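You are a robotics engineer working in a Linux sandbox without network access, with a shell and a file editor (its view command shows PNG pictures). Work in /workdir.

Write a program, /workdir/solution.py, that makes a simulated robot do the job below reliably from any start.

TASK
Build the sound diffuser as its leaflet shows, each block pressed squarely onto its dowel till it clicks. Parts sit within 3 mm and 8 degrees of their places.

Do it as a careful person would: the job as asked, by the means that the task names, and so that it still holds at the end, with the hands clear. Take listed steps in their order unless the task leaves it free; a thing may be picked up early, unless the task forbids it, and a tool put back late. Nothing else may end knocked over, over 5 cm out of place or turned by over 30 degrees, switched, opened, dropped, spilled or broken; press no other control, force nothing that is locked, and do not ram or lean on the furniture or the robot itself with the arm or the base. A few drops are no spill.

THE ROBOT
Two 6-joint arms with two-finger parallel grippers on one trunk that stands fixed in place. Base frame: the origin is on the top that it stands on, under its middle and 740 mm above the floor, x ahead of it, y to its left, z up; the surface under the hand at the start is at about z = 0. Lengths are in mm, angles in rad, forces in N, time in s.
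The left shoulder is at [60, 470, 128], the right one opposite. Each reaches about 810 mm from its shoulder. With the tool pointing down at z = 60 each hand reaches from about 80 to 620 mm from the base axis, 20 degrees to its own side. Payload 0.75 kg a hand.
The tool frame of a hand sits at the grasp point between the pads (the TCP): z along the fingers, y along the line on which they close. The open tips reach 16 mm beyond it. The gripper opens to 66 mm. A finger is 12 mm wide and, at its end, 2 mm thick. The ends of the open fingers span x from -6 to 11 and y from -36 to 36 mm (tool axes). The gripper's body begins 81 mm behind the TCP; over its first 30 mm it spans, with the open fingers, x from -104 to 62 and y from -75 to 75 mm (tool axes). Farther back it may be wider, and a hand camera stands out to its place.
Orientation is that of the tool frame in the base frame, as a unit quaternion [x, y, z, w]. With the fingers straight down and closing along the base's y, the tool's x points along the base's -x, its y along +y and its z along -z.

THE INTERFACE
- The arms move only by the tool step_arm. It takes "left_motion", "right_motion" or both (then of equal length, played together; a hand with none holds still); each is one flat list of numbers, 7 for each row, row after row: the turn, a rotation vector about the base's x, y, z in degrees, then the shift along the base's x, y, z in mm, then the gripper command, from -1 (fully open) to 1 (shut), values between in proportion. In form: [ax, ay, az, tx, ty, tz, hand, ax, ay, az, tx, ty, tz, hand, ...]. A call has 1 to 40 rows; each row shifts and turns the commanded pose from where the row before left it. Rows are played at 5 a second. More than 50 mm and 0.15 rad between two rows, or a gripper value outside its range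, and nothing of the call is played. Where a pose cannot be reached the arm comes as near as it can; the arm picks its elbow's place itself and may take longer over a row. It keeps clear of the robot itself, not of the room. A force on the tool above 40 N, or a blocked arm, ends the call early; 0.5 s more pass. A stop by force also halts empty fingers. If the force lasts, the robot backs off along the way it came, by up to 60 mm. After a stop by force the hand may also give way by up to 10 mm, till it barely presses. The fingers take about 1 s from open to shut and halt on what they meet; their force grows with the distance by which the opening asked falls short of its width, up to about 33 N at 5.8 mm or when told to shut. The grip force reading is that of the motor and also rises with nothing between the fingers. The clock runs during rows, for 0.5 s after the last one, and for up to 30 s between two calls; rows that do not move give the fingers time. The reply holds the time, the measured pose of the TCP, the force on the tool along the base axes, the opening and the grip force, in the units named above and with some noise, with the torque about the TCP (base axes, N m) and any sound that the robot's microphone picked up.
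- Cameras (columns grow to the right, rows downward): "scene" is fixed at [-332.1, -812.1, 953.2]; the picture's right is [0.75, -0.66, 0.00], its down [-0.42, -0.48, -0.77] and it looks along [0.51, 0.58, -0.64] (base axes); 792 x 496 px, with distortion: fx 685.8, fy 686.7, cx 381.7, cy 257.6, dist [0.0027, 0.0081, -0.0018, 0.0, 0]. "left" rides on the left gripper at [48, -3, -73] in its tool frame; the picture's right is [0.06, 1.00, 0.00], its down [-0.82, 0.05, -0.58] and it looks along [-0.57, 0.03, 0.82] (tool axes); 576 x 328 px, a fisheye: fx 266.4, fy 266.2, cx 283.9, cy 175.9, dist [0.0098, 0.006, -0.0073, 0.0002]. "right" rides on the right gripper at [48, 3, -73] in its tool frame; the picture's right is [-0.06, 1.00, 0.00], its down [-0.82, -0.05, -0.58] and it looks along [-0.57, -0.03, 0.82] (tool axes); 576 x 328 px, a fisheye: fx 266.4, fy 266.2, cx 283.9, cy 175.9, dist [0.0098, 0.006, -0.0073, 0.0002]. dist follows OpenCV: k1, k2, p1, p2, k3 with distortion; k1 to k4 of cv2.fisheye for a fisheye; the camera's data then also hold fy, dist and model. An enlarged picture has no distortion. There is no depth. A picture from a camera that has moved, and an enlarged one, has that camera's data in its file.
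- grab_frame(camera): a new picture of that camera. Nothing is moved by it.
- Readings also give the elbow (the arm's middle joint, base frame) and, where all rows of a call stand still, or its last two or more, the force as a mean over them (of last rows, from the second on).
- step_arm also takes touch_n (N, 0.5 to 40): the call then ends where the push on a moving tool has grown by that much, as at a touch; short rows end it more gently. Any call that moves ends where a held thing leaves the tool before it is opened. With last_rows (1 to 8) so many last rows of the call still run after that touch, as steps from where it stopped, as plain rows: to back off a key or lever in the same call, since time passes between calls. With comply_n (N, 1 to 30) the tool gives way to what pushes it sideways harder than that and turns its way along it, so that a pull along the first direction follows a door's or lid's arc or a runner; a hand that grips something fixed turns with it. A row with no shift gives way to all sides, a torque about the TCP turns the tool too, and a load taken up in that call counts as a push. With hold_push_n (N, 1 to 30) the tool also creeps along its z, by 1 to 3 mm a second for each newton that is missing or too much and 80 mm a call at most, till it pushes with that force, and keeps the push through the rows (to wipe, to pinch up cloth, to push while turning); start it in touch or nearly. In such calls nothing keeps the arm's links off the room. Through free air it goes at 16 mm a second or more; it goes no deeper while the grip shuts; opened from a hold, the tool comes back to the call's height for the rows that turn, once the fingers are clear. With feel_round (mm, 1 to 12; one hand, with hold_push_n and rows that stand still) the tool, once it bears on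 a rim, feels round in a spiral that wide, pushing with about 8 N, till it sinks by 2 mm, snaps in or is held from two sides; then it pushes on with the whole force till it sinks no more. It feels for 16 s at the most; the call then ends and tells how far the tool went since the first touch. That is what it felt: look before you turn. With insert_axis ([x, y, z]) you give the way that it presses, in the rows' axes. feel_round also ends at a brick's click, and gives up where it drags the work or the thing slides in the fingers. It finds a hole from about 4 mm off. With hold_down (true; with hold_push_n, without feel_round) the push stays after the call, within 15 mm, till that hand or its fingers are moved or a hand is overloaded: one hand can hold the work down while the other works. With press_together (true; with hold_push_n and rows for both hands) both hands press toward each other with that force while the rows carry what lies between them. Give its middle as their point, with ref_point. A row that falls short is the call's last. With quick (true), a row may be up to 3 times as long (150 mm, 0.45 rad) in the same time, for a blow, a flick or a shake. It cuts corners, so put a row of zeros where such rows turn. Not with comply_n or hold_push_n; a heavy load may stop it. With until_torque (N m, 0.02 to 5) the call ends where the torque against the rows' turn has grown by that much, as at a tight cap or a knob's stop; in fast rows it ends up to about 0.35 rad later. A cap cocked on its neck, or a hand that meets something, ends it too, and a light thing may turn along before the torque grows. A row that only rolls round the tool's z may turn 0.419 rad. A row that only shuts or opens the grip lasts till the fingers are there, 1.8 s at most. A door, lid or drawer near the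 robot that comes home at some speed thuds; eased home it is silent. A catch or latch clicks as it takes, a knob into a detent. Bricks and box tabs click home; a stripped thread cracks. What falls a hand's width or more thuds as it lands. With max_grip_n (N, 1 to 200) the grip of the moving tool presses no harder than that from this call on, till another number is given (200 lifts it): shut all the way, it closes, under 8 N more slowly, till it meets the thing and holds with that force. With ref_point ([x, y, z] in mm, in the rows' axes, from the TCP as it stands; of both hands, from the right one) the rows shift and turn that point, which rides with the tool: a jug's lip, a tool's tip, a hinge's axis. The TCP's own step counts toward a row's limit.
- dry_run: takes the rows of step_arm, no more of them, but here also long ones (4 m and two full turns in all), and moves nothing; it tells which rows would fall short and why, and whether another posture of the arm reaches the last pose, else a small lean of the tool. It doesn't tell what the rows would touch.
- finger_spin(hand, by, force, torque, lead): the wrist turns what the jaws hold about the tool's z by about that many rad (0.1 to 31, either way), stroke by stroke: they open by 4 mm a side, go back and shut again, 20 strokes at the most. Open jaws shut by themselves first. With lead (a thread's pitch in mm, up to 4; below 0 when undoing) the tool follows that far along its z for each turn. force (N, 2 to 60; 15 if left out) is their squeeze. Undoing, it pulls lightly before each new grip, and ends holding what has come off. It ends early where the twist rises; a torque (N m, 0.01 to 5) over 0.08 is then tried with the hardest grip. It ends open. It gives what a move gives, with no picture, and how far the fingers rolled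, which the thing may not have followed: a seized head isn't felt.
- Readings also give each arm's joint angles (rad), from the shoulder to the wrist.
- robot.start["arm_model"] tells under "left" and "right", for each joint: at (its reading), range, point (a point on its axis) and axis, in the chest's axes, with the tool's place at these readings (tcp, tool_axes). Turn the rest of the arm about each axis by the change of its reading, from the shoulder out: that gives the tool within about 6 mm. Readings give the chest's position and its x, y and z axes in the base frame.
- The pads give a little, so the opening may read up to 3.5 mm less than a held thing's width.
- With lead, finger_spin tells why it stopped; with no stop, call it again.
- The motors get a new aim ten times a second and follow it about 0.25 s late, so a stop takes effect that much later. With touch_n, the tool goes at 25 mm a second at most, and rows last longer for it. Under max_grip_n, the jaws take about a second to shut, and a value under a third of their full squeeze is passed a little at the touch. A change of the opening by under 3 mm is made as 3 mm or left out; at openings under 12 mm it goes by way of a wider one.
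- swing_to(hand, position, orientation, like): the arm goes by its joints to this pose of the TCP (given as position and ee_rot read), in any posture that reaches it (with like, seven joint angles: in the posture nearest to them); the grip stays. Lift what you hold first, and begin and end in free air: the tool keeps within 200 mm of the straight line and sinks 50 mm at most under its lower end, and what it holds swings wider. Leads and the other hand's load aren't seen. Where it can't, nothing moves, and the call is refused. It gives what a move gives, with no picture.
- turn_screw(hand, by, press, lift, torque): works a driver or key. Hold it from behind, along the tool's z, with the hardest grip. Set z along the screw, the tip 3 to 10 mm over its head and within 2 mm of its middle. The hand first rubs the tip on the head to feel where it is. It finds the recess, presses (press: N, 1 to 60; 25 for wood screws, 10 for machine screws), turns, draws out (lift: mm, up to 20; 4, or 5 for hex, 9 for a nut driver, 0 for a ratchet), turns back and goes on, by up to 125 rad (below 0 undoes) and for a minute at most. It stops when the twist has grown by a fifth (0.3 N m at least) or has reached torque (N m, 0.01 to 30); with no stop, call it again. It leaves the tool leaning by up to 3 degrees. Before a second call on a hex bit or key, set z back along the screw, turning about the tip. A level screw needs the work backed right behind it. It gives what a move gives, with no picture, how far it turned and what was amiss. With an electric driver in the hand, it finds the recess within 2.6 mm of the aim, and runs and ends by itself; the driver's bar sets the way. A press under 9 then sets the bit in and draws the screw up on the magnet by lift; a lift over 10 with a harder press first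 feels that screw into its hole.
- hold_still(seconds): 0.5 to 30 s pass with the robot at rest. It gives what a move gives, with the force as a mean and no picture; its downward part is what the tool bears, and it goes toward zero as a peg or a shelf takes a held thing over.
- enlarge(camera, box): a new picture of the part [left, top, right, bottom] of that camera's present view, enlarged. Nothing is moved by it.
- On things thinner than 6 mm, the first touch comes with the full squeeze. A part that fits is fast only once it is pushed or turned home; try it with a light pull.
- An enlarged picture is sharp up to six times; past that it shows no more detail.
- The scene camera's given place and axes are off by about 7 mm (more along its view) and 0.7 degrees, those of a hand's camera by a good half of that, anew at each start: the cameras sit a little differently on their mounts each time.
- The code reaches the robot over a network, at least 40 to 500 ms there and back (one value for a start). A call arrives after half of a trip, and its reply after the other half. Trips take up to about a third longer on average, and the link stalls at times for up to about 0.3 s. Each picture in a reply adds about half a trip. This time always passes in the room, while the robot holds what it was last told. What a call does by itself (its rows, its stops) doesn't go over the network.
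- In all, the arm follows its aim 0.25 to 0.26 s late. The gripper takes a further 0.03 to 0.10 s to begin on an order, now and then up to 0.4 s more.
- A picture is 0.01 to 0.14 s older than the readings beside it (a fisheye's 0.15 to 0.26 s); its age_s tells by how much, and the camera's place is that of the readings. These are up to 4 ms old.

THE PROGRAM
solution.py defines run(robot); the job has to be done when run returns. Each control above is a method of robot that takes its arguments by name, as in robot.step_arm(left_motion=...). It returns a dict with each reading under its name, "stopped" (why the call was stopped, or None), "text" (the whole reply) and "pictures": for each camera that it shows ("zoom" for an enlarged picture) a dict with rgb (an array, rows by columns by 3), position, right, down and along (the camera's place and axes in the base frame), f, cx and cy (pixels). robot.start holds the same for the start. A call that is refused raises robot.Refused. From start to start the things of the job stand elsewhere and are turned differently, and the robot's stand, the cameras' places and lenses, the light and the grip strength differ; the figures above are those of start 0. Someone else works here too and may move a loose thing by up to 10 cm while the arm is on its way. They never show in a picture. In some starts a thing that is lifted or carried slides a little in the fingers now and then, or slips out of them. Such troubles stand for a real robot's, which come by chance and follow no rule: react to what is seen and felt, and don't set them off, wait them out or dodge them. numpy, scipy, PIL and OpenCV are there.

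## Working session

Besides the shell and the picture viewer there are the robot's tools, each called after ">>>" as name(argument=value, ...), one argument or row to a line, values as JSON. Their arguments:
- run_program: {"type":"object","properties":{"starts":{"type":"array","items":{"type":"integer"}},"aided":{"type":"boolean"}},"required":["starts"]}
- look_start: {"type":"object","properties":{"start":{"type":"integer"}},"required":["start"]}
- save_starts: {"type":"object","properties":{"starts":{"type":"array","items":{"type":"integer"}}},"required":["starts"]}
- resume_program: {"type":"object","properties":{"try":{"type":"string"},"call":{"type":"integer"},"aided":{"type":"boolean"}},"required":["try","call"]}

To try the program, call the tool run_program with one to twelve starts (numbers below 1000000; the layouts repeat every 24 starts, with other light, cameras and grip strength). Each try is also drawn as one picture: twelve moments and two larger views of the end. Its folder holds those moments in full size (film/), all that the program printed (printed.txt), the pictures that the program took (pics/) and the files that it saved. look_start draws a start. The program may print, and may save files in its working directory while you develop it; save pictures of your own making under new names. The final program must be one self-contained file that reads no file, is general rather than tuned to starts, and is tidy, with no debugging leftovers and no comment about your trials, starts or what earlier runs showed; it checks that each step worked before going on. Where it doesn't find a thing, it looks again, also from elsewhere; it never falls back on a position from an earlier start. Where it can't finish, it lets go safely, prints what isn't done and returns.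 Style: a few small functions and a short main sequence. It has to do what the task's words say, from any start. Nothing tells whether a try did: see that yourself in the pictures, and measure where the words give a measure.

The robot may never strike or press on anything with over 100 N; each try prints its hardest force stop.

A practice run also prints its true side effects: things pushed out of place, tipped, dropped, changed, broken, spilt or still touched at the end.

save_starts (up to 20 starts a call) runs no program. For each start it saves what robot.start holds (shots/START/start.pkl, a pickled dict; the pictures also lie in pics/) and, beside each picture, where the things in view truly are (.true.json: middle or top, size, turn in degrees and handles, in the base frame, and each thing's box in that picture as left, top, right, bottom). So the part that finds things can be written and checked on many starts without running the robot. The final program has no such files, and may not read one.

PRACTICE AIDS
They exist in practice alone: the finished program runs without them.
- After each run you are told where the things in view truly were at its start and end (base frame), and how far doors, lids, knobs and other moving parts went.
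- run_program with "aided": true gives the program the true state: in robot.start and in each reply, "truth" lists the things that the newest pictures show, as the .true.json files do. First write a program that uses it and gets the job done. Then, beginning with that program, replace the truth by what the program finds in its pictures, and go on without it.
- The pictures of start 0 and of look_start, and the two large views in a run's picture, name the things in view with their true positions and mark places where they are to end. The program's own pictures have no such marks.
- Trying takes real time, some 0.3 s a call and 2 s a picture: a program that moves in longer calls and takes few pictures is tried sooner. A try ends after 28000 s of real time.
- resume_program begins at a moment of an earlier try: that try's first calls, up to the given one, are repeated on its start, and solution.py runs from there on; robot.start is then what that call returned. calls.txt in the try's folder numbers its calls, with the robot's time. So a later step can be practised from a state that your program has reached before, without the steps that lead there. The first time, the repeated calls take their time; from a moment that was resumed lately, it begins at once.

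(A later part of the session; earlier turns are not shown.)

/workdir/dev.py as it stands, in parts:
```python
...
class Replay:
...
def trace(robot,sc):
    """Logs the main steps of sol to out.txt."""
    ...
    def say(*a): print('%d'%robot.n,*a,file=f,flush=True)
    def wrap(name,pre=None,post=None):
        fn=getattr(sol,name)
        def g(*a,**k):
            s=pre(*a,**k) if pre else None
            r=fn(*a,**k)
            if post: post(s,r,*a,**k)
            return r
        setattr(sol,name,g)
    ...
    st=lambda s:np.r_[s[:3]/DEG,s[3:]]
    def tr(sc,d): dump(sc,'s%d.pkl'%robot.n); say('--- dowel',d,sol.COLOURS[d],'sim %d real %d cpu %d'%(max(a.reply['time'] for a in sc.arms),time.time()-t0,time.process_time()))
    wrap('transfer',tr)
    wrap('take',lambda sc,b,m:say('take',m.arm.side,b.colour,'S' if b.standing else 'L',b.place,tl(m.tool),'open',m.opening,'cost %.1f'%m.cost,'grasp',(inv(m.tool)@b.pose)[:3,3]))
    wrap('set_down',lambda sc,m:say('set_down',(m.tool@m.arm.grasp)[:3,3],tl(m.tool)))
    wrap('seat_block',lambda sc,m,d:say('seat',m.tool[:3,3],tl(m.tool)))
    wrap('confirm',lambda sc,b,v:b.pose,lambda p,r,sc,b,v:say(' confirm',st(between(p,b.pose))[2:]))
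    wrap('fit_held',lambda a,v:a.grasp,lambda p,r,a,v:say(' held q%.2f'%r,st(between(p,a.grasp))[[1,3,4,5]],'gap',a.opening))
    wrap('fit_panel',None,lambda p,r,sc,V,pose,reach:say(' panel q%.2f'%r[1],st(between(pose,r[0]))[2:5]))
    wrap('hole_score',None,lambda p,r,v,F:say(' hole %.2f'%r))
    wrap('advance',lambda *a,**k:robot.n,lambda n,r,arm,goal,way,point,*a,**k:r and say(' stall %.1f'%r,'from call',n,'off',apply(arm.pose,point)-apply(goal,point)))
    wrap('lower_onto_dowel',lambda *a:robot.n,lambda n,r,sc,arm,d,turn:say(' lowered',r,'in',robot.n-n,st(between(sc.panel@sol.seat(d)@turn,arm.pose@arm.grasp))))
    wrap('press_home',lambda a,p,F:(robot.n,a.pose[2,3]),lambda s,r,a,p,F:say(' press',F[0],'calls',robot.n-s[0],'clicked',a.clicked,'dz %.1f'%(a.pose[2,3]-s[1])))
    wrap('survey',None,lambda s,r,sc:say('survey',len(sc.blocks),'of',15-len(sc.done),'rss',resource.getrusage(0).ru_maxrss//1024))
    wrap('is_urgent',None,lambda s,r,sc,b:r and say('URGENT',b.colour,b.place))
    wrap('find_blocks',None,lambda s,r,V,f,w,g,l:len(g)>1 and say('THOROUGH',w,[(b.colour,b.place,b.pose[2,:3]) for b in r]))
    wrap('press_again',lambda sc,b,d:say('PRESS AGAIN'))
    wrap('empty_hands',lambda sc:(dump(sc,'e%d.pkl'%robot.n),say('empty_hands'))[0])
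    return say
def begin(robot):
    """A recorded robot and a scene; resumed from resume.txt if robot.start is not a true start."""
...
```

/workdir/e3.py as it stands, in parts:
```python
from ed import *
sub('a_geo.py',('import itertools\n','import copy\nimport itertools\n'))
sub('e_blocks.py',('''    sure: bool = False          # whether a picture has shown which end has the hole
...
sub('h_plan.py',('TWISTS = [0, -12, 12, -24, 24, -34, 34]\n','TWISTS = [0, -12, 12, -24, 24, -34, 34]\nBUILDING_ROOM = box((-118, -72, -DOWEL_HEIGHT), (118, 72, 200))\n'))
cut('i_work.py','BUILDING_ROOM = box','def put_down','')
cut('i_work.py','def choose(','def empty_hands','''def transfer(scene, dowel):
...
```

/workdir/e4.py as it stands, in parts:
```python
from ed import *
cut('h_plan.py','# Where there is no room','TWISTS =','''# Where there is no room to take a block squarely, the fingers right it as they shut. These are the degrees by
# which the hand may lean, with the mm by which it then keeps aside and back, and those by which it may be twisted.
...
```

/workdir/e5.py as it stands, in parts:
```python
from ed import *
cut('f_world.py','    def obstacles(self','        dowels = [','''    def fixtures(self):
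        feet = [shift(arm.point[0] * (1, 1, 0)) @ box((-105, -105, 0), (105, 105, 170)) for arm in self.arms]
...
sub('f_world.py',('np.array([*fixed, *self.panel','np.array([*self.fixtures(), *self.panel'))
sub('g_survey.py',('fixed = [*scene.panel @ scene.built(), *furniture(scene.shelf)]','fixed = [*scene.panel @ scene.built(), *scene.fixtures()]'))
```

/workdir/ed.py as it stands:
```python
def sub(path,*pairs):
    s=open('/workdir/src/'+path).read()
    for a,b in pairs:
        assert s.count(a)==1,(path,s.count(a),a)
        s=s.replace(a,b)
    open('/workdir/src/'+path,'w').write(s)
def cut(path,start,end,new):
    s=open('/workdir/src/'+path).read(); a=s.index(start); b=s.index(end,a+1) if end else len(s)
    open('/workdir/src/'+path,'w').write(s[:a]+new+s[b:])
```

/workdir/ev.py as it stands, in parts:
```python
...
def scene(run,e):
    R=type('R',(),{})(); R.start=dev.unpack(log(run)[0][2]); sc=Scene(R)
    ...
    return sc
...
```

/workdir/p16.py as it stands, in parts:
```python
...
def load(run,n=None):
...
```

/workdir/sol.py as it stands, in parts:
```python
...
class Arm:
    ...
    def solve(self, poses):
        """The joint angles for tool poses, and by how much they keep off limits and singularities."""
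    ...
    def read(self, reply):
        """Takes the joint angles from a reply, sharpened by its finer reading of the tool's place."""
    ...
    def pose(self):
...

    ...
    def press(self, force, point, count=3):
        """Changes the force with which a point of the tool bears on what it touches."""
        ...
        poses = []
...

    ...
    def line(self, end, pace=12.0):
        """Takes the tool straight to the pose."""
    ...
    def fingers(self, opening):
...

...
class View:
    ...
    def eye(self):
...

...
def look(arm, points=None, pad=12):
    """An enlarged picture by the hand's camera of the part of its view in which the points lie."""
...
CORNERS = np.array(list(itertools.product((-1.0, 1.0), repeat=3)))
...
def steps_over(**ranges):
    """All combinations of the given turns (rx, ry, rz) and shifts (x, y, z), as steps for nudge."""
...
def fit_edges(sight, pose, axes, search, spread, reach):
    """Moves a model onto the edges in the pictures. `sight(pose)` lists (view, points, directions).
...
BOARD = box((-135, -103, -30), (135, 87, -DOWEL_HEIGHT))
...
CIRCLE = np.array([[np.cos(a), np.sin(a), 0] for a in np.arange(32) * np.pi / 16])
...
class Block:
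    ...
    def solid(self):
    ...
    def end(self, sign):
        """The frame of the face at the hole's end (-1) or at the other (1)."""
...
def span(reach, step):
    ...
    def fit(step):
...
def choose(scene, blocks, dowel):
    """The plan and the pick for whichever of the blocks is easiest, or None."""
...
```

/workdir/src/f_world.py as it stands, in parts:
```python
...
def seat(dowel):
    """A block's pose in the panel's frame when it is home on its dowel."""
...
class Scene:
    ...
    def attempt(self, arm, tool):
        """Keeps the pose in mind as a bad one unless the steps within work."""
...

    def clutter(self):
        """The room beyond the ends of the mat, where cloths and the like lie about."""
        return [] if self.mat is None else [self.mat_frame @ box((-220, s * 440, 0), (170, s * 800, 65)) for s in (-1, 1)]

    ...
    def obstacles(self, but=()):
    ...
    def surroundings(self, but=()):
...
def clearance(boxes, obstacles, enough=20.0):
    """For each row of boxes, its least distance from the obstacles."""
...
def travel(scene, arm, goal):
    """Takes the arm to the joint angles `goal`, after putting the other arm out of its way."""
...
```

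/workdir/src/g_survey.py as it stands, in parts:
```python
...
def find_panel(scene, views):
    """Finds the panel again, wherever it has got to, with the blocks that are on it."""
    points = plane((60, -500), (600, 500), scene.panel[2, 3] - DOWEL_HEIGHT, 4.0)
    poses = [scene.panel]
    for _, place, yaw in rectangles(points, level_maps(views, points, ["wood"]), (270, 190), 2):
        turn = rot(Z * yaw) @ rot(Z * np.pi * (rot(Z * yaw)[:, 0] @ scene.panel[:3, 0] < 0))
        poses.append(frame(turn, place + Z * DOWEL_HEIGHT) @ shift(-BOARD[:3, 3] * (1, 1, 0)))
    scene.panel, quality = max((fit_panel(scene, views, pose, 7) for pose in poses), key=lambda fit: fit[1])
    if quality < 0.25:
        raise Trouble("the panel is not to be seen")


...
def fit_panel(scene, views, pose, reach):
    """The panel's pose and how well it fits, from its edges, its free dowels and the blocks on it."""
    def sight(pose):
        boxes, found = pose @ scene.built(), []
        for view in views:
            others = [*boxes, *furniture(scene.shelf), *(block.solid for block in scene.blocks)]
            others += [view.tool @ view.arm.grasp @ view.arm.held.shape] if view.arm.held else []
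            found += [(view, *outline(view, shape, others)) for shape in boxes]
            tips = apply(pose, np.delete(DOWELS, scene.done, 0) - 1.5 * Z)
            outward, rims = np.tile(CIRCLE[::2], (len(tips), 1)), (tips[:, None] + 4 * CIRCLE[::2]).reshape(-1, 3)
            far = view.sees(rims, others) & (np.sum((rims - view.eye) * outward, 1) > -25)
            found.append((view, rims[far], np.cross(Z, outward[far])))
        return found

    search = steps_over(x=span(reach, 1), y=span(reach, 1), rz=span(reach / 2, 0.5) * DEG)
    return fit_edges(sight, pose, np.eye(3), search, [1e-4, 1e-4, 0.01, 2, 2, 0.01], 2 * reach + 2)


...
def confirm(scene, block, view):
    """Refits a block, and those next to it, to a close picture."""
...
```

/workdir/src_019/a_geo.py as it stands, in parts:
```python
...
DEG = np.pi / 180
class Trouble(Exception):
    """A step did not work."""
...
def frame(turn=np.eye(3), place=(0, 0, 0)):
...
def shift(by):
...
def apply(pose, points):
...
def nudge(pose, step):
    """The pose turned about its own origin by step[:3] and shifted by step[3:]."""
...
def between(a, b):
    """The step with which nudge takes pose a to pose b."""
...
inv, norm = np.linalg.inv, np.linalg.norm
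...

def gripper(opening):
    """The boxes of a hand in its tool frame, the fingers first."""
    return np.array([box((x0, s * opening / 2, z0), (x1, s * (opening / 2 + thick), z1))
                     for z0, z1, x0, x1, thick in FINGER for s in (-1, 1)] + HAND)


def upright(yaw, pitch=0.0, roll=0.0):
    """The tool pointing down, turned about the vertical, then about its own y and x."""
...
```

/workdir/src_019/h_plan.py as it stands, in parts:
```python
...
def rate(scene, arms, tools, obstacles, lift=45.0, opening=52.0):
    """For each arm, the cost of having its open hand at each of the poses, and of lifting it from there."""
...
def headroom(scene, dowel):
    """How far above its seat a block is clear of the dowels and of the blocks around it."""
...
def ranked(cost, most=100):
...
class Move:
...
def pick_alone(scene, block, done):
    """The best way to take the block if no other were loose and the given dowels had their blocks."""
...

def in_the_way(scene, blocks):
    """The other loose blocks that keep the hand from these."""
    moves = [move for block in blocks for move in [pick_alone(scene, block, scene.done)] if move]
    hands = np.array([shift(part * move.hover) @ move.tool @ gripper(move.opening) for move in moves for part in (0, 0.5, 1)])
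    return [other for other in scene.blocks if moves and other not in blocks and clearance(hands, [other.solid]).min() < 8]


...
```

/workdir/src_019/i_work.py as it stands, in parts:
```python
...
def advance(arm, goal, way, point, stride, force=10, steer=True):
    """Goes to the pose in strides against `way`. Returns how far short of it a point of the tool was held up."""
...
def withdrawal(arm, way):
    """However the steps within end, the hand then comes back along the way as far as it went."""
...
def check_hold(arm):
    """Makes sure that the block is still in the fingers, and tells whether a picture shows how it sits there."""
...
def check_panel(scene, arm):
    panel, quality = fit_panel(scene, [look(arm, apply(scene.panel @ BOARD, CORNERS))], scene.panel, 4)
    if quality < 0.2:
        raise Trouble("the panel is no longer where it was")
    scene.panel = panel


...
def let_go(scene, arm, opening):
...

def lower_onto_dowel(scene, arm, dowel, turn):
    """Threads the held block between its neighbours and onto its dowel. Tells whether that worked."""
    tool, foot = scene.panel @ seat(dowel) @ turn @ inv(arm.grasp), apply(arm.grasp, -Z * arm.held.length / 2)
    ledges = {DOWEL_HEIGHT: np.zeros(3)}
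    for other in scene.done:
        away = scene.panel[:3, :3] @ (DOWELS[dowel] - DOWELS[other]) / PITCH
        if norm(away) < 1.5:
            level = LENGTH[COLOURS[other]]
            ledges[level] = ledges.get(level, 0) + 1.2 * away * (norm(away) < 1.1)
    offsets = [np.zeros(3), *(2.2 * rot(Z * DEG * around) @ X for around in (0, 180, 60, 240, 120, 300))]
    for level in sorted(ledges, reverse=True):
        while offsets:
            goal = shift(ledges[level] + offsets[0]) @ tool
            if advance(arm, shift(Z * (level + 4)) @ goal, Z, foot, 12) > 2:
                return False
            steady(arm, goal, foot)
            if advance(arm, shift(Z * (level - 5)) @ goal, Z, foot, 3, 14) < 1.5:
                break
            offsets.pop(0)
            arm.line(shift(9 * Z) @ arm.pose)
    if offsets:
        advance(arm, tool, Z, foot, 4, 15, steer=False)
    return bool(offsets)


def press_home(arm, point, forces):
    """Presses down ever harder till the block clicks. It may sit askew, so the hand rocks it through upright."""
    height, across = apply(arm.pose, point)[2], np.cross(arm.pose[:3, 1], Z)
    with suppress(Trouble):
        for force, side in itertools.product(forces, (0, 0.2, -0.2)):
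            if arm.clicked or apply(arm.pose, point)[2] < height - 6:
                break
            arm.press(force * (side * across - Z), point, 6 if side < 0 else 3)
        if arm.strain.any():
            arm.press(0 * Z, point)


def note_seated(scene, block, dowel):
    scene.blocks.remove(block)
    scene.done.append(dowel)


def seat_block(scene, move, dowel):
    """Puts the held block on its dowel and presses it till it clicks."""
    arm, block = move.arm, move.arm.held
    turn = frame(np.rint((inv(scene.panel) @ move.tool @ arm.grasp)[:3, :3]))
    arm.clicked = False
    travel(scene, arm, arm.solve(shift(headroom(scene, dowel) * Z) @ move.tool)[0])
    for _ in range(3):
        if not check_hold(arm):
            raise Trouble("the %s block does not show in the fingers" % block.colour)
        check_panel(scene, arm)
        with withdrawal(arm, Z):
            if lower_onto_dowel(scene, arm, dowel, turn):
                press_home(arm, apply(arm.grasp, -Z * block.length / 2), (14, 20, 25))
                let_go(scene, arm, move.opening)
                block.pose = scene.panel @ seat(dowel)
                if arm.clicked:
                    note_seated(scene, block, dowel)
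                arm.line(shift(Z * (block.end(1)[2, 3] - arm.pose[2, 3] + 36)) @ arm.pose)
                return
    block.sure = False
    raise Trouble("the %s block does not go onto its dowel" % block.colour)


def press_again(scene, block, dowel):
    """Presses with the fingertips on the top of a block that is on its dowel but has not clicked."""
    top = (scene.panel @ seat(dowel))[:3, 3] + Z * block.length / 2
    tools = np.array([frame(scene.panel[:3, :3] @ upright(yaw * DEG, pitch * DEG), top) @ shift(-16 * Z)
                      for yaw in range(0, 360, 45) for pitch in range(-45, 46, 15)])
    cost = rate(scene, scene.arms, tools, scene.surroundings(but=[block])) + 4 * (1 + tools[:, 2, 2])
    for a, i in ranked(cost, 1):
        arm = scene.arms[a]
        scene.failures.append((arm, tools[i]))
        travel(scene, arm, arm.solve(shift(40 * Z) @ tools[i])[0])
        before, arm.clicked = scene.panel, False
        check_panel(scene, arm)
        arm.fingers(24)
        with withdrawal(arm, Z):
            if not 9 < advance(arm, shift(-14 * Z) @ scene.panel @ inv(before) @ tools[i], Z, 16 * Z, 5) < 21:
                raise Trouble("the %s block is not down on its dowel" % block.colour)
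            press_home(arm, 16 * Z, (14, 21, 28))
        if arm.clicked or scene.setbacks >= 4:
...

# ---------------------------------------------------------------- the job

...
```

View /workdir/runs/019_start36/film/10_1789s.png

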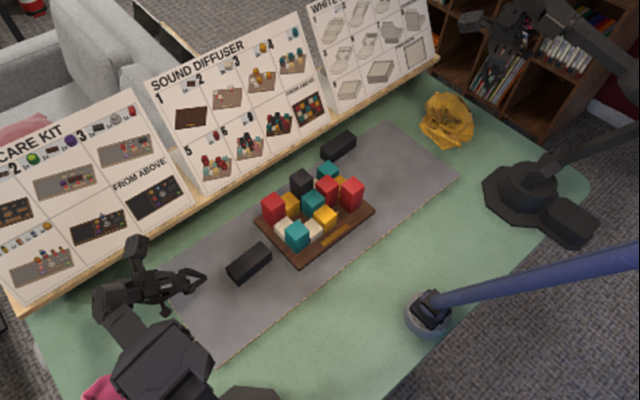

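```bash
cd /workdir && cat > /tmp/e.py <<'E'
import sys; sys.path.insert(0,'/workdir')
from ed import *
sub('g_survey.py',
('''    search = steps_over(x=span(reach, 1), y=span(reach, 1), rz=span(reach / 2, 0.5) * DEG)
    return fit_edges(sight, pose, np.eye(3), search, [1e-4, 1e-4, 0.01, 2, 2, 0.01], 2 * reach + 2)''',
'''    search = steps_over(x=span(reach, 1), y=span(reach, 1), z=span(3, 1.5), rz=span(reach // 2, 0.5) * DEG)
    return fit_edges(sight, pose, np.eye(3), search, [0.005, 0.005, 0.01, 2, 2, 2], 2 * reach + 2)'''),
('''    scene.panel, quality = max((fit_panel(scene, views, pose, 7) for pose in poses), key=lambda fit: fit[1])
    if quality < 0.25:
        raise Trouble("the panel is not to be seen")
''','''    pose, quality = max((fit_panel(scene, views, pose, 7) for pose in poses), key=lambda fit: fit[1])
    if quality < 0.25:
        raise Trouble("the panel is not to be seen")
    scene.slide_panel(pose)
'''))
sub('f_world.py',
('''    def clutter(self):''','''    def slide_panel(self, pose):
        """Notes that the panel has been seen at the pose; it stays as level and as high as it was."""
        self.panel = nudge(self.panel, between(self.panel, pose) * (0, 0, 1, 1, 1, 0))

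    def clutter(self):'''))
sub('i_work.py',
('''    panel, quality = fit_panel(scene, [look(arm, apply(scene.panel @ BOARD, CORNERS))], scene.panel, 4)
    if quality < 0.2:
        raise Trouble("the panel is no longer where it was")
    scene.panel = panel
''','''    """The panel's pose as this arm finds it from where it stands."""
    panel, quality = fit_panel(scene, [look(arm, apply(scene.panel @ BOARD, CORNERS))], scene.panel, 5)
    if quality < 0.27:
        raise Trouble("the panel is no longer where it was")
    scene.slide_panel(panel)
    return panel
'''),
('''def lower_onto_dowel(scene, arm, dowel, turn):''','''def lower_onto_dowel(scene, arm, dowel, home):'''),
('''    tool, foot = scene.panel @ seat(dowel) @ turn @ inv(arm.grasp), apply(arm.grasp, -Z * arm.held.length / 2)
''','''    tool, foot = home @ inv(arm.grasp), apply(arm.grasp, -Z * arm.held.length / 2)
'''))
cut('i_work.py','def press_home','def note_seated','''def press_home(arm, point, level, forces):
    """Presses a point of the tool down to a level, ever harder till the block clicks.

    The block may sit askew, so the hand rocks it through upright."""
    across = np.cross(arm.pose[:3, 1], Z)
    with suppress(Trouble):
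        for force, side in itertools.product(forces, (0, 0.2, -0.2)):
            if arm.clicked or apply(arm.pose, point)[2] < level - 5:
                break
            arm.press(force * (side * across - Z), point, 6 if side < 0 else 3)
        if arm.strain.any():
            arm.press(0 * Z, point)


''')
cut('i_work.py','def seat_block','# ---------------------------------------------------------------- the job','''def seat_block(scene, move, dowel):
    """Puts the held block on its dowel and presses it till it clicks."""
    arm, block = move.arm, move.arm.held
    turn, foot = frame(np.rint((inv(scene.panel) @ move.tool @ arm.grasp)[:3, :3])), -Z * block.length / 2
    arm.clicked = False
    travel(scene, arm, arm.solve(shift(headroom(scene, dowel) * Z) @ move.tool)[0])
    for _ in range(3):
        if not check_hold(arm):
            raise Trouble("the %s block does not show in the fingers" % block.colour)
        home = check_panel(scene, arm) @ seat(dowel) @ turn
        with withdrawal(arm, Z):
            if lower_onto_dowel(scene, arm, dowel, home):
                press_home(arm, apply(arm.grasp, foot), apply(home, foot)[2], (14, 20, 25))
                if not arm.clicked and check_hold(arm) and (arm.pose @ arm.grasp - home)[2, 3] > 7:
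                    break
                let_go(scene, arm, move.opening)
                block.pose = scene.panel @ seat(dowel)
                if arm.clicked:
                    note_seated(scene, block, dowel)
                arm.line(shift(Z * (block.end(1)[2, 3] - arm.pose[2, 3] + 36)) @ arm.pose)
                return
    block.sure = False
    raise Trouble("the %s block does not go onto its dowel" % block.colour)


def press_again(scene, block, dowel):
    """Presses with the fingertips on the top of a block that is on its dowel but has not clicked."""
    top = (scene.panel @ seat(dowel))[:3, 3] + Z * block.length / 2
    move = fingertips(scene, block, top, 0 * Z)
    if not move:
        raise Trouble("the fingers cannot get at the %s block" % block.colour)
    arm, hold = move.arm, inv(scene.panel) @ move.tool
    arm.clicked = False
    with scene.attempt(arm, move.tool):
        travel(scene, arm, arm.solve(shift(40 * Z) @ move.tool)[0])
        tool = check_panel(scene, arm) @ hold
        arm.fingers(move.opening)
        with withdrawal(arm, Z):
            if not 9 < advance(arm, shift(-14 * Z) @ tool, Z, TIPS, 5) < 21:
                raise Trouble("the %s block is not down on its dowel" % block.colour)
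            press_home(arm, TIPS, apply(tool, TIPS)[2], (14, 21, 28))
        if not arm.clicked and scene.setbacks < 4:
            raise Trouble("the %s block has not clicked" % block.colour)
    scene.silent += [] if arm.clicked else [dowel]
    note_seated(scene, block, dowel)


def drag(scene, block, move, by):
    """Slides a block over the table with the fingertips on its top."""
    arm, way, before = move.arm, move.hover / norm(move.hover), block.place
    scene.stale = True
    arm.fingers(move.opening)
    travel(scene, arm, arm.solve(shift(move.hover) @ move.tool)[0])
    confirm(scene, block, look(arm, apply(block.pose, CORNERS * 70)))
    tool = shift(block.place - before) @ move.tool
    with withdrawal(arm, way):
        advance(arm, shift(8 * way) @ tool, way, TIPS, 10)
        if advance(arm, shift(-12 * Z) @ tool, Z, TIPS, 3):
            arm.press(-4 * Z, TIPS)
            arm.line(shift(by) @ arm.pose, 4.0)
            arm.press(0 * Z, TIPS)
        block.pose = shift(by) @ block.pose
        arm.line(shift(15 * Z) @ arm.pose)


''')
sub('a_geo.py',('''

def gripper(opening):''','''TIPS = 16 * Z


def gripper(opening):'''))
sub('h_plan.py',('''def in_the_way(scene, blocks):''','''def fingertips(scene, block, point, by):
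    """The best way to bring the fingertips down on a point of the block and to move them on from there, or None."""
    tools = np.array([frame(scene.panel[:3, :3] @ upright(yaw * DEG, pitch * DEG), point) @ shift(-TIPS)
                      for yaw in range(0, 360, 30) for pitch in range(-45, 46, 15)])
    cost = rate(scene, scene.arms, shift([[0 * by], [by]]) @ tools, scene.surroundings(but=[block]), opening=30)
    cost = cost.max(1) + 4 * (1 + tools[:, 2, 2])
    for a, i in ranked(cost, 1):
        return Move(scene.arms[a], tools[i], -45 * tools[i, :3, 2], 24, cost[a, i])


def drags(scene, blocks):
    """Ways to slide one of the low blocks to where it is easily taken: cost, block, move and shift."""
    for block, by in itertools.product(blocks, 40 * CIRCLE[::4]):
        height = np.abs(block.solid[2, :3]).sum()
        room = clearance((shift(np.outer((0, 0.5, 1), by)) @ block.solid)[:, None], scene.obstacles(but=[block]))
        if height < 28 and room.min() > min(room[0], 3) - 1:
            move = fingertips(scene, block, block.place + height * Z - by / 5, by)
            pick = move and pick_alone(scene, Block(block.colour, shift(by) @ block.pose), scene.done)
            if pick:
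                yield move.cost + pick.cost, block, move, by


def in_the_way(scene, blocks):'''))
E
python3 /tmp/e.py && ./build.sh && sed -n '/^HAND/,/^def gripper/p' src/a_geo.py && cat > u4.py <<'E'
from p16 import *
for n in (81,1258):
  sc=load('019_start36',n); b=min(sc.blocks,key=lambda b:norm(b.place-(504,-185,32))); S=sc.shelf
  for dx in (0,-15,-30):
    sc.shelf=shift(dx*X)@S; t=time.time()
    print(n,dx,[(round(c,1),m.arm.side,m.tool[:3,2].round(1).tolist(),by.round().tolist()) for c,_,m,by in sorted(drags(sc,[b]),key=lambda o:o[0])[:3]],'%.1fs'%(time.time()-t))
E
python3 u4.py
```

```text
HAND = [box((-22, -77, -101), (28, 77, -70)), box((20, -11, -96), (63, 11, -76)),
        box((-118, -27, -138), (-66, 27, -83)), box((-70, -20, -132), (-20, 20, -100)),
        box((-36, -26, -138), (25, 26, -80)), box((-36, -36, -228), (36, 36, -130))]
TIPS = 16 * Z


def gripper(opening):
81 0 [(np.float64(11.6), 'right', [0.3, -0.0, -1.0], [-0.0, -40.0, 0.0]), (np.float64(11.6), 'right', [0.3, -0.0, -1.0], [0.0, 40.0, 0.0])] 12.7s
81 -15 [] 3.1s
81 -30 [] 3.0s
1258 0 [(np.float64(1.0), 'right', [0.3, -0.0, -1.0], [-40.0, 0.0, 0.0]), (np.float64(1.6), 'right', [0.3, -0.0, -1.0], [-28.0, -28.0, 0.0]), (np.float64(11.6), 'right', [0.3, -0.0, -1.0], [-0.0, -40.0, 0.0])] 11.8s
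1258 -15 [(np.float64(2.6), 'right', [0.5, -0.0, -0.9], [-40.0, 0.0, 0.0]), (np.float64(3.8), 'right', [0.5, -0.0, -0.9], [-28.0, -28.0, 0.0])] 4.3s
1258 -30 [] 3.1s
```

```bash
cd /workdir && cat > /tmp/e.py <<'E'
import sys; sys.path.insert(0,'/workdir')
from ed import *
sub('h_plan.py',
('for pitch in range(-45, 46, 15)])','for pitch in range(-60, 61, 15)])'),
('''            move = fingertips(scene, block, block.place + height * Z - by / 5, by)
''','''            top = block.place + height * Z
            move = fingertips(scene, block, top - by / 5, by) or fingertips(scene, block, top + by / 3, by)
'''))
sub('i_work.py',
('''    for _ in range(3):
        choice = choice or choose(scene, blocks, None)
        blocks = [] if choice else in_the_way(scene, blocks)
    if not choice:
        raise Trouble("no %s block can be taken" % colour)
''','''    movable = blocks
    for _ in range(3):
        choice = choice or choose(scene, movable, None)
        movable = [] if choice else in_the_way(scene, movable)
    if not choice:
        for _, block, move, by in sorted(drags(scene, blocks), key=lambda option: option[0]):
            return drag(scene, block, move, by)
        raise Trouble("no %s block can be taken" % colour)
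'''))
s=open('/workdir/dev.py').read()
s=s.replace("lambda n,r,sc,arm,d,turn:say(' lowered',r,'in',robot.n-n,st(between(sc.panel@sol.seat(d)@turn,arm.pose@arm.grasp))))","lambda n,r,sc,arm,d,home:say(' lowered',r,'in',robot.n-n,st(between(home,arm.pose@arm.grasp))))")
s=s.replace("lambda a,p,F:(robot.n","lambda a,p,l,F:(robot.n").replace("lambda s,r,a,p,F:say","lambda s,r,a,p,l,F:say").replace("st(between(pose,r[0]))[2:5]","st(between(pose,r[0]))")
s=s.replace("    wrap('press_again'","    wrap('drag',lambda sc,b,m,by:say('DRAG',m.arm.side,b.colour,b.place,tl(m.tool),by))\n    wrap('press_again'")
open('/workdir/dev.py','w').write(s)
E
python3 /tmp/e.py && ./build.sh && echo "019_start36 s81" > resume.txt && cat > solution.py <<'E'
import sys; sys.path.insert(0,'/workdir')
import sol,dev,traceback; from sol import *
def run(robot):
    robot,sc=dev.begin(robot); say=dev.trace(robot,sc)
    def tr(p):
        T=[t for t in robot.last.get('truth',[]) if 'block' in t['name']]
        return str(min(T,key=lambda t:norm(np.array(t['centre'])-p))) if T else None
    for p,by,pitch,part in (((512,376,31),(-40,0,0),None,-.2),((367,239,31),(-40,0,0),45,1/3),((313,-388,31),(-40,0,0),0,-.2),((335,-191,34),(-40,0,0),30,-.2)):
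      try:
        b=min(sc.blocks,key=lambda b:norm(b.place-p)); by=np.array(by,float); top=b.place+np.abs(b.solid[2,:3]).sum()*Z
        m=fingertips(sc,b,top+by*part,by)
        if pitch is not None:
            best=None
            for T in [frame(upright(yaw,s*pitch*DEG),top+by*part)@shift(-TIPS) for yaw in (0,np.pi) for s in (1,-1)]:
                c=rate(sc,[m.arm],T[None],sc.surroundings(but=[b]),opening=30)[0,0]
                if T[0,2]>=-1e-3 and np.isfinite(c) and (best is None or c<best[0]): best=c,T
            if best: m=Move(m.arm,best[1],-45*best[1][:3,2],24)
        p0=b.place; n=robot.n
        sol.drag(sc,b,m,by); look(m.arm,apply(b.pose,CORNERS*70)); say('was',p0,'now',tr(b.place))
      except Exception: say(traceback.format_exc())
E
```

```text
(no output)
```

>>> resume_program(
  try="019_start36",
  call=81,
  aided=true,
)

```text
start 36: the program ran to its end; ended at 253 s after 71 calls; force stops 0; side effects: none; picture: runs/020_start36/film.png
truly, at the start (base frame, mm): diffuser panel middle [375.0, 20.0, 25.0], turned -90.0 degrees; red diffuser block middle [512.0, 376.0, 31.0], turned -8.0 degrees; yellow diffuser block middle [315.0, -311.0, 34.0], turned 107.0 degrees; black diffuser block middle [367.0, 239.0, 31.0], turned 82.0 degrees; white diffuser block middle [244.0, 197.0, 24.0], turned 20.0 degrees; teal diffuser block middle [434.0, -163.0, 31.0], turned -17.0 degrees; white diffuser block middle [279.0, 383.0, 24.0], turned 122.0 degrees; black diffuser block middle [508.0, -185.0, 31.0], turned 15.0 degrees; teal diffuser block middle [433.0, 203.0, 31.0], turned 162.0 degrees; red diffuser block middle [475.0, -350.0, 31.0], turned -84.0 degrees; yellow diffuser block middle [442.0, -238.0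, 34.0], turned 91.0 degrees; teal diffuser block middle [313.0, -388.0, 31.0], turned -107.0 degrees; white diffuser block middle [246.0, 263.0, 24.0], turned 5.0 degrees; yellow diffuser block middle [335.0, -191.0, 34.0], turned 22.0 degrees; black diffuser block middle [499.0, 197.0, 31.0], turned 47.0 degrees; red diffuser block middle [390.0, 389.0, 31.0], turned 155.0 degrees
truly, at the end (base frame, mm): diffuser panel middle [375.0, 20.0, 25.0], turned -90.0 degrees; red diffuser block middle [508.0, 374.0, 31.0], turned -22.0 degrees; yellow diffuser block middle [315.0, -311.0, 34.0], turned 107.0 degrees; black diffuser block middle [378.0, 237.0, 31.0], turned 77.0 degrees; white diffuser block middle [244.0, 197.0, 24.0], turned 20.0 degrees; teal diffuser block middle [434.0, -163.0, 31.0], turned -18.0 degrees; white diffuser block middle [279.0, 383.0, 24.0], turned 122.0 degrees; black diffuser block middle [508.0, -185.0, 31.0], turned 15.0 degrees; teal diffuser block middle [438.0, 203.0, 31.0], turned 166.0 degrees; red diffuser block middle [475.0, -350.0, 31.0], turned -83.0 degrees; yellow diffuser block middle [442.0, -238.0, 34.0], turned 91.0 degrees; teal diffuser block middle [280.0, -387.0, 31.0], turned -11.0 degrees; white diffuser block middle [246.0, 263.0, 24.0], turned 5.0 degrees; yellow diffuser block middle [335.0, -193.0, 34.0], turned 20.0 degrees; black diffuser block middle [499.0, 197.0, 31.0], turned 57.0 degrees; red diffuser block middle [390.0, 389.0, 31.0], turned 155.0 degrees
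```

```bash
cd /workdir && cat runs/020_start36/out.txt | cut -c1-260; python3 - <<'E'
import sys; sys.path.insert(0,'/workdir')
import dev,numpy as np
L=dev.read('020_start36')
for i,(n,k,r) in enumerate(L):
    if i>81 and n=='step_arm':
        s='left' if 'left_motion' in k else 'right'; m=np.reshape(k[s+'_motion'],(-1,7))
        print(i,s[0],len(m),m[:,3:6].sum(0).round(1),'pos',r[s+'_position'],'F',r[s+'_ft_force'],r['stopped'] or '')
E
```

```text
81 DRAG left red [505.8 375.3  28.8] tilt 30/0 [-40.   0.   0.]
84  confirm [ 0.   0.6  0.2 -0.2]
93  stall 14.7 from call 88 off [-0.6  0.1 14.7]
99 was [505.8 375.3  28.8] now {'name': 'red diffuser block', 'centre': [508.0, 374.0, 31.0], 'size': [44.0, 44.0, 90.0], 'yaw': -22.0, 'tilt': 90, 'foot_top_z': [9.0, 53.0]}
99 DRAG left black [359.8 238.2  29.7] tilt -45/0 [-40.   0.   0.]
102  confirm [ 0.5  1.9 -0.4 -1.4]
110  stall 14.4 from call 106 off [ 0.5 -0.8 14.4]
116 was [359.8 238.2  29.7] now {'name': 'black diffuser block', 'centre': [378.0, 237.0, 31.0], 'size': [44.0, 44.0, 110.0], 'yaw': 81.0, 'tilt': 90, 'foot_top_z': [9.0, 53.0]}
116 DRAG right teal [ 307.9 -388.2   33.5] tilt 0/0 [-40.   0.   0.]
120  confirm [-0.3  0.4  0.4 -0.2]
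129  stall 10.4 from call 124 off [-0.2  0.4 10.4]
135 was [ 307.9 -388.2   33.5] now {'name': 'teal diffuser block', 'centre': [280.0, -387.0, 31.0], 'size': [44.0, 44.0, 70.0], 'yaw': -11.0, 'tilt': 90, 'foot_top_z': [9.0, 53.0]}
135 DRAG right yellow [ 330.6 -192.4   35. ] tilt -30/0 [-40.   0.   0.]
138  confirm [-0.8  0.1  1.6 -0.8]
146  stall 16.0 from call 142 off [ 1.8  2.1 16. ]
152 was [ 330.6 -192.4   35. ] now {'name': 'yellow diffuser block', 'centre': [335.0, -193.0, 34.0], 'size': [44.0, 44.0, 50.0], 'yaw': 20.0, 'tilt': 0, 'foot_top_z': [9.0, 59.0]}
82 l 3 [0. 0. 0.] pos [229.6, 256.6, 334.1] F [-0.7, 4.0, -5.4] 
83 l 35 [ 261.4  114.3 -223.7] pos [488.4, 370.9, 111.6] F [0.1, -0.5, 3.2] 
85 l 2 [ 4.8 -1.3 -8.7] pos [492.6, 368.8, 101.6] F [-1.4, -1.2, 2.6] 
86 l 2 [ 8.  -0.3 -5.6] pos [497.7, 368.7, 92.1] F [-7.2, 0.3, 1.1] 
87 l 2 [ 6.   0.2 -8. ] pos [504.2, 368.3, 84.8] F [-5.7, 1.1, 2.2] 
88 l 2 [ 3.9  0.1 -8.7] pos [508.0, 369.1, 74.8] F [-6.7, 2.0, 1.9] 
89 l 2 [ 4.3 -0.5 -2.8] pos [512.2, 368.0, 72.6] F [-8.6, 1.3, 0.2] 
90 l 2 [-2.4  1.  -5.5] pos [514.5, 367.9, 72.0] F [1.5, -0.5, 5.1] 
91 l 2 [-3.2  0.9 -3.5] pos [514.9, 368.4, 71.7] F [4.1, -1.3, 4.8] 
92 l 2 [-2.8  0.  -3. ] pos [514.0, 368.3, 71.7] F [1.7, -1.3, 6.2] 
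93 l 2 [0.  0.  6.3] pos [511.4, 368.7, 71.8] F [1.8, -2.6, 2.6] 
94 l 5 [-4.   1.1 -6.4] pos [510.0, 370.0, 71.9] F [4.4, -1.4, 6.0] 
95 l 12 [-39.1  -4.8   8.3] pos [466.6, 368.0, 72.4] F [7.0, -1.9, 2.5] 
96 l 5 [ 3.9 -1.4  6.1] pos [467.8, 367.0, 72.9] F [6.1, -3.8, -1.9] 
97 l 3 [ 1.2  0.4 17.2] pos [466.8, 368.4, 84.5] F [-0.3, -0.8, -5.3] 
98 l 3 [-8.5  1.3  8.1] pos [463.1, 371.4, 98.8] F [7.4, -2.0, -3.1] 
100 l 3 [0. 0. 0.] pos [462.8, 371.4, 98.7] F [7.1, -2.4, -2.4] 
101 l 35 [-159.7 -146.5   -9.7] pos [303.4, 224.5, 97.6] F [0.8, 0.7, 4.7] 
103 l 2 [11.6 -1.  -3.9] pos [310.1, 225.7, 89.1] F [-3.6, 4.3, 1.9] 
104 l 2 [ 9.  -2.5 -5.1] pos [320.1, 221.7, 84.6] F [-3.3, 3.8, 1.7] 
105 l 2 [ 6.1  1.5 -8.3] pos [326.6, 222.6, 76.1] F [-1.3, 3.3, 1.4] 
106 l 2 [ 4.8  0.4 -5.4] pos [330.8, 223.3, 71.3] F [-5.2, 5.0, 4.5] 
107 l 2 [ 6.3 -0.3 -3. ] pos [336.7, 221.0, 69.1] F [-7.3, 4.5, 4.2] 
108 l 2 [-1.   4.2 -5.3] pos [337.5, 220.5, 68.6] F [-3.0, -2.8, 8.6] 
109 l 2 [-0.3  3.4 -2.8] pos [338.0, 221.3, 67.8] F [-2.3, -0.5, 10.9] 
110 l 2 [0. 0. 3.] pos [337.4, 222.2, 67.2] F [-1.1, -2.5, 4.4] 
111 l 5 [-3.8  2.4 -6.1] pos [334.8, 229.2, 59.6] F [-0.4, -1.3, 2.1] 
112 l 12 [-42.1  -3.1   5.7] pos [294.1, 230.2, 62.1] F [4.1, -5.3, -3.0] 
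113 l 5 [ 3.8 -2.8  5.9] pos [296.7, 229.8, 65.0] F [2.2, -1.0, -5.1] 
114 l 3 [ 1.2 -1.8 17.5] pos [297.6, 228.1, 81.1] F [1.3, 0.2, -5.4] 
115 l 2 [-5.1  0.1  5.1] pos [294.2, 229.3, 86.4] F [1.6, 1.2, -5.8] 
117 r 3 [0. 0. 0.] pos [272.4, -441.8, 304.6] F [0.0, 0.5, -0.7] 
118 l 16 [-22.5 217.5 211.9] pos [273.0, 438.5, 300.5] F [-0.2, -3.1, -4.6] 
119 r 8 [  52.9   55.2 -192.4] pos [323.7, -388.8, 115.2] F [-0.2, -2.1, 1.8] 
121 r 2 [ -2.4   0.7 -10.1] pos [322.1, -387.4, 105.4] F [0.7, -0.5, 3.8] 
122 r 2 [ -0.7  -1.5 -10. ] pos [320.6, -389.3, 95.3] F [1.7, -0.6, 3.7] 
123 r 2 [  0.6   1.4 -10. ] pos [322.1, -388.8, 85.1] F [0.6, 0.3, 4.3] 
124 r 2 [-1.   0.4 -6.6] pos [321.5, -388.1, 78.6] F [1.6, -0.5, 3.4] 
125 r 2 [-0.4 -0.1 -3. ] pos [320.9, -388.3, 75.8] F [1.5, 0.3, 3.5] 
126 r 2 [ 0.3 -0.3 -3. ] pos [322.1, -388.0, 72.7] F [2.2, -0.1, 4.9] 
127 r 2 [-1.2  0.3 -3. ] pos [320.9, -387.8, 69.3] F [2.7, -0.1, 3.7] 
128 r 2 [ 0.3 -0.6 -3. ] pos [320.8, -387.7, 68.8] F [-3.5, -1.6, 10.7] 
129 r 2 [0.  0.  0.6] pos [320.8, -387.7, 68.8] F [-2.2, -2.1, 10.2] 
130 r 5 [-1.8 -0.6 -2.2] pos [320.8, -387.8, 68.8] F [-3.7, -1.8, 16.0] 
131 r 12 [-39.6  -0.2   4.6] pos [282.8, -387.5, 68.9] F [7.6, 0.7, 3.8] 
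132 r 5 [1.7 0.7 2.1] pos [282.1, -387.4, 69.0] F [5.8, -0.5, 0.0] 
133 r 3 [ 2.1  0.5 16.9] pos [279.0, -388.7, 80.1] F [-0.3, -0.2, -5.6] 
134 r 4 [-0.6 -0.9 35.5] pos [278.1, -389.3, 115.6] F [-0.5, 0.8, -6.0] 
136 r 3 [0. 0. 0.] pos [278.3, -389.2, 116.0] F [-1.2, 1.1, -5.5] 
137 r 10 [ 32.5 205.1  -2.6] pos [313.7, -187.5, 115.4] F [-3.5, -7.7, -0.1] 
139 r 2 [  1.6   1.4 -12. ] pos [317.3, -182.5, 108.7] F [1.8, 1.2, 4.5] 
140 r 2 [  5.5  -4.3 -10.1] pos [319.7, -184.5, 98.3] F [-0.7, 1.5, 3.8] 
141 r 2 [ 5.8  0.2 -8.1] pos [325.5, -183.7, 90.0] F [0.0, 0.6, 3.8] 
142 r 2 [ 4.1 -0.3 -8. ] pos [330.2, -184.4, 81.5] F [0.8, 2.1, 3.9] 
143 r 2 [ 4.5  2.2 -0.9] pos [331.7, -184.3, 79.2] F [-6.7, -6.9, 6.1] 
144 r 2 [ 1.8  0.3 -3. ] pos [334.2, -182.9, 79.2] F [-7.2, -7.0, 9.1] 
145 r 2 [-2.  -3.3 -5.3] pos [335.3, -182.3, 79.1] F [-4.6, 0.0, 11.6] 
146 r 2 [0.  0.  3.9] pos [335.3, -182.3, 79.1] F [-2.0, 0.4, 7.1] 
147 r 5 [-4.  -1.8 -5.7] pos [335.4, -182.6, 79.1] F [1.6, 2.9, 12.2] 
148 r 12 [-42.4   2.    7. ] pos [296.2, -185.3, 81.8] F [4.2, 3.6, 8.1] 
149 r 5 [3.9 2.1 5.6] pos [295.2, -184.2, 81.2] F [2.4, 5.1, 2.3] 
150 r 3 [ 0.8  1.5 17.1] pos [293.5, -187.6, 89.6] F [-0.4, -1.5, -6.1] 
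151 r 3 [-6.1 -0.4 10.6] pos [288.9, -188.3, 99.6] F [0.8, -2.2, -6.1] 
```

```bash
cd /workdir && cat > solution.py <<'E'
import sys; sys.path.insert(0,'/workdir')
import sol,dev,traceback; from sol import *
def drag(scene, block, move, by, mode):
    arm, way, before = move.arm, move.hover / norm(move.hover), block.place
    arm.fingers(move.opening)
    travel(scene, arm, arm.solve(shift(move.hover) @ move.tool)[0])
    confirm(scene, block, look(arm, apply(block.pose, CORNERS * 70)))
    tool = shift(block.place - before) @ move.tool
    with withdrawal(arm, way):
        sol.advance(arm, shift(8 * way) @ tool, way, TIPS, 10)
        if sol.advance(arm, shift(-12 * Z) @ tool, Z, TIPS, 3):
            if mode:
                arm.line(shift(by - mode*Z) @ arm.pose, 4.0)
            else:
                rows=[[0,0,0,*by/10,arm.grip]]*10
                arm.read(arm.robot.step_arm(**{arm.side+'_motion':[float(v) for r in rows for v in r]},hold_push_n=4))
        block.pose = shift(by) @ block.pose
        arm.line(shift(15 * Z) @ arm.pose)
def run(robot):
    robot,sc=dev.begin(robot); say=dev.trace(robot,sc)
    def tr(p):
        T=[t for t in robot.last.get('truth',[]) if 'block' in t['name']]
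        return str(min(T,key=lambda t:norm(np.array(t['centre'])-p))) if T else None
    for p,by,pitch,mode in (((512,376,31),(-40,0,0),None,10),((367,239,31),(-40,0,0),30,0),((313,-388,31),(-40,0,0),15,10),((335,-191,34),(-40,0,0),30,10),((434,-163,31),(-40,0,0),15,0),((315,-311,34),(-40,0,0),30,0)):
      try:
        part=-.15
        b=min(sc.blocks,key=lambda b:norm(b.place-p)); by=np.array(by,float); top=b.place+np.abs(b.solid[2,:3]).sum()*Z
        m=fingertips(sc,b,top+by*part,by)
        if pitch is not None:
            best=None
            for T in [frame(upright(yaw,s*pitch*DEG),top+by*part)@shift(-TIPS) for yaw in (0,np.pi) for s in (1,-1)]:
                c=rate(sc,[m.arm],T[None],sc.surroundings(but=[b]),opening=30)[0,0]
                if T[0,2]>=-1e-3 and np.isfinite(c) and (best is None or c<best[0]): best=c,T
            if best: m=Move(m.arm,best[1],-45*best[1][:3,2],24)
        p0=b.place; n=robot.n; say(b.colour,p,mode,m.tool[:3,:3].round(2).tolist())
        drag(sc,b,m,by,mode); look(m.arm,apply(b.pose,CORNERS*70)); say('was',p0,'now',tr(b.place))
      except Exception: say(traceback.format_exc())
E
```

```text
(no output)
```

>>> resume_program(
  try="019_start36",
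  call=81,
  aided=true,
)

```text
start 36: the program ran to its end; ended at 273 s after 94 calls; force stops 0; side effects: none; picture: runs/021_start36/film.png
truly, at the start (base frame, mm): diffuser panel middle [375.0, 20.0, 25.0], turned -90.0 degrees; red diffuser block middle [512.0, 376.0, 31.0], turned -8.0 degrees; yellow diffuser block middle [315.0, -311.0, 34.0], turned 107.0 degrees; black diffuser block middle [367.0, 239.0, 31.0], turned 82.0 degrees; white diffuser block middle [244.0, 197.0, 24.0], turned 20.0 degrees; teal diffuser block middle [434.0, -163.0, 31.0], turned -17.0 degrees; white diffuser block middle [279.0, 383.0, 24.0], turned 122.0 degrees; black diffuser block middle [508.0, -185.0, 31.0], turned 15.0 degrees; teal diffuser block middle [433.0, 203.0, 31.0], turned 162.0 degrees; red diffuser block middle [475.0, -350.0, 31.0], turned -84.0 degrees; yellow diffuser block middle [442.0, -238.0, 34.0], turned 91.0 degrees; teal diffuser block middle [313.0, -388.0, 31.0], turned -107.0 degrees; white diffuser block middle [246.0, 263.0, 24.0], turned 5.0 degrees; yellow diffuser block middle [335.0, -191.0, 34.0], turned 22.0 degrees; black diffuser block middle [499.0, 197.0, 31.0], turned 47.0 degrees; red diffuser block middle [390.0, 389.0, 31.0], turned 155.0 degrees
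truly, at the end (base frame, mm): diffuser panel middle [375.0, 20.0, 25.0], turned -90.0 degrees; red diffuser block middle [508.0, 377.0, 31.0], turned -1.0 degrees; yellow diffuser block middle [312.0, -311.0, 34.0], turned 101.0 degrees; black diffuser block middle [368.0, 239.0, 31.0], turned 5.0 degrees; white diffuser block middle [244.0, 197.0, 24.0], turned 20.0 degrees; teal diffuser block middle [419.0, -163.0, 31.0], turned -1.0 degrees; white diffuser block middle [279.0, 383.0, 24.0], turned 122.0 degrees; black diffuser block middle [508.0, -185.0, 31.0], turned 15.0 degrees; teal diffuser block middle [434.0, 203.0, 31.0], turned 163.0 degrees; red diffuser block middle [475.0, -350.0, 31.0], turned -83.0 degrees; yellow diffuser block middle [442.0, -238.0, 34.0], turned 91.0 degrees; teal diffuser block middle [311.0, -387.0, 31.0], turned -12.0 degrees; white diffuser block middle [246.0, 263.0, 24.0], turned 5.0 degrees; yellow diffuser block middle [338.0, -194.0, 34.0], turned 21.0 degrees; black diffuser block middle [499.0, 197.0, 31.0], turned 57.0 degrees; red diffuser block middle [390.0, 389.0, 31.0], turned 155.0 degrees
```

```bash
cd /workdir && cat runs/021_start36/out.txt | cut -c1-200; python3 - <<'E'
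import sys; sys.path.insert(0,'/workdir')
import dev,numpy as np
L=dev.read('021_start36'); last=None
for i,(n,k,r) in enumerate(L):
    if i>81 and n=='step_arm':
        s='left' if 'left_motion' in k else 'right'; m=np.reshape(k[s+'_motion'],(-1,7))
        if 10<=len(m)<=13 and m[:,3].sum()<-30: print(i,s[0],len(m),m[:,3:6].sum(0).round(1),last,'pos',r[s+'_position'],'F',r[s+'_ft_force'],r['stopped'] or '')
        last=r[s+'_position']
E
```

```text
81 red (512, 376, 31) 10 [[0.97, -0.0, 0.26], [0.0, -1.0, -0.01], [0.26, 0.01, -0.97]]
94  stall 14.1 from call 88 off [-1.6  0.5 14.1]
98 was [505.8 375.3  28.8] now {'name': 'red diffuser block', 'centre': [508.0, 377.0, 31.0], 'size': [44.0, 44.0, 90.0], 'yaw': -1.0, 'tilt': 90, 'foot_top_z': [9.0, 53.0]}
98 black (367, 239, 31) 0 [[-0.87, 0.0, 0.5], [0.0, 1.0, 0.0], [-0.5, 0.0, -0.87]]
109  stall 17.4 from call 105 off [ 0.9 -2.3 17.4]
113 was [359.8 238.2  29.7] now {'name': 'black diffuser block', 'centre': [368.0, 238.0, 31.0], 'size': [44.0, 44.0, 110.0], 'yaw': 5.0, 'tilt': 90, 'foot_top_z': [9.0, 53.0]}
113 teal (313, -388, 31) 10 [[-0.97, 0.0, 0.26], [0.0, 1.0, 0.0], [-0.26, 0.0, -0.97]]
125  stall 12.8 from call 121 off [ 1.7 -0.8 12.8]
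129 was [ 307.9 -388.2   33.5] now {'name': 'teal diffuser block', 'centre': [311.0, -387.0, 31.0], 'size': [44.0, 44.0, 70.0], 'yaw': -11.0, 'tilt': 90, 'foot_top_z': [9.0, 53.0]}
129 yellow (335, -191, 34) 10 [[-0.87, 0.0, 0.5], [0.0, 1.0, 0.0], [-0.5, 0.0, -0.87]]
140  stall 16.3 from call 136 off [ 1.2  1.6 16.3]
144 was [ 330.6 -192.4   35. ] now {'name': 'yellow diffuser block', 'centre': [338.0, -194.0, 34.0], 'size': [44.0, 44.0, 50.0], 'yaw': 21.0, 'tilt': 0, 'foot_top_z': [9.0, 59.0]}
144 teal (434, -163, 31) 0 [[-0.97, 0.0, 0.26], [0.0, 1.0, 0.0], [-0.26, 0.0, -0.97]]
156  stall 13.5 from call 151 off [ 1.1 -0.2 13.5]
160 was [ 430.5 -163.4   32.2] now {'name': 'teal diffuser block', 'centre': [419.0, -163.0, 31.0], 'size': [44.0, 44.0, 70.0], 'yaw': -1.0, 'tilt': 90, 'foot_top_z': [9.0, 53.0]}
160 yellow (315, -311, 34) 0 [[-0.87, 0.0, 0.5], [0.0, 1.0, 0.0], [-0.5, 0.0, -0.87]]
171  stall 16.6 from call 167 off [ 1.3  0.  16.6]
175 was [ 310.2 -312.5   34.7] now {'name': 'yellow diffuser block', 'centre': [312.0, -311.0, 34.0], 'size': [44.0, 44.0, 50.0], 'yaw': 101.0, 'tilt': 0, 'foot_top_z': [9.0, 59.0]}
95 l 12 [-38.5  -4.8  -2.2] [513.3, 373.0, 71.3] pos [478.9, 370.9, 72.8] F [8.3, -1.8, 9.1] 
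110 l 10 [-40.   0.   0.] [361.5, 223.6, 75.4] pos [334.4, 225.2, 77.2] F [1.4, -0.9, 17.5] 
115 l 12 [-44.2 214.9 200.9] [272.5, -441.6, 304.6] pos [274.3, 439.6, 300.6] F [-0.7, -1.3, -4.5] 
126 r 12 [-38.9   0.8  -5.5] [317.1, -387.2, 71.6] pos [286.0, -380.6, 74.4] F [7.6, 1.7, 14.8] 
141 r 12 [-43.6   0.7  -5.3] [333.1, -183.0, 79.3] pos [298.9, -184.9, 80.5] F [1.9, -0.2, 12.2] 
157 r 10 [-40.   0.   0.] [436.8, -159.2, 71.8] pos [407.1, -160.4, 72.2] F [9.6, 6.1, 9.8] 
172 r 10 [-40.   0.   0.] [313.3, -305.6, 79.2] pos [287.1, -304.1, 81.8] F [7.0, -0.9, 21.1] 
```

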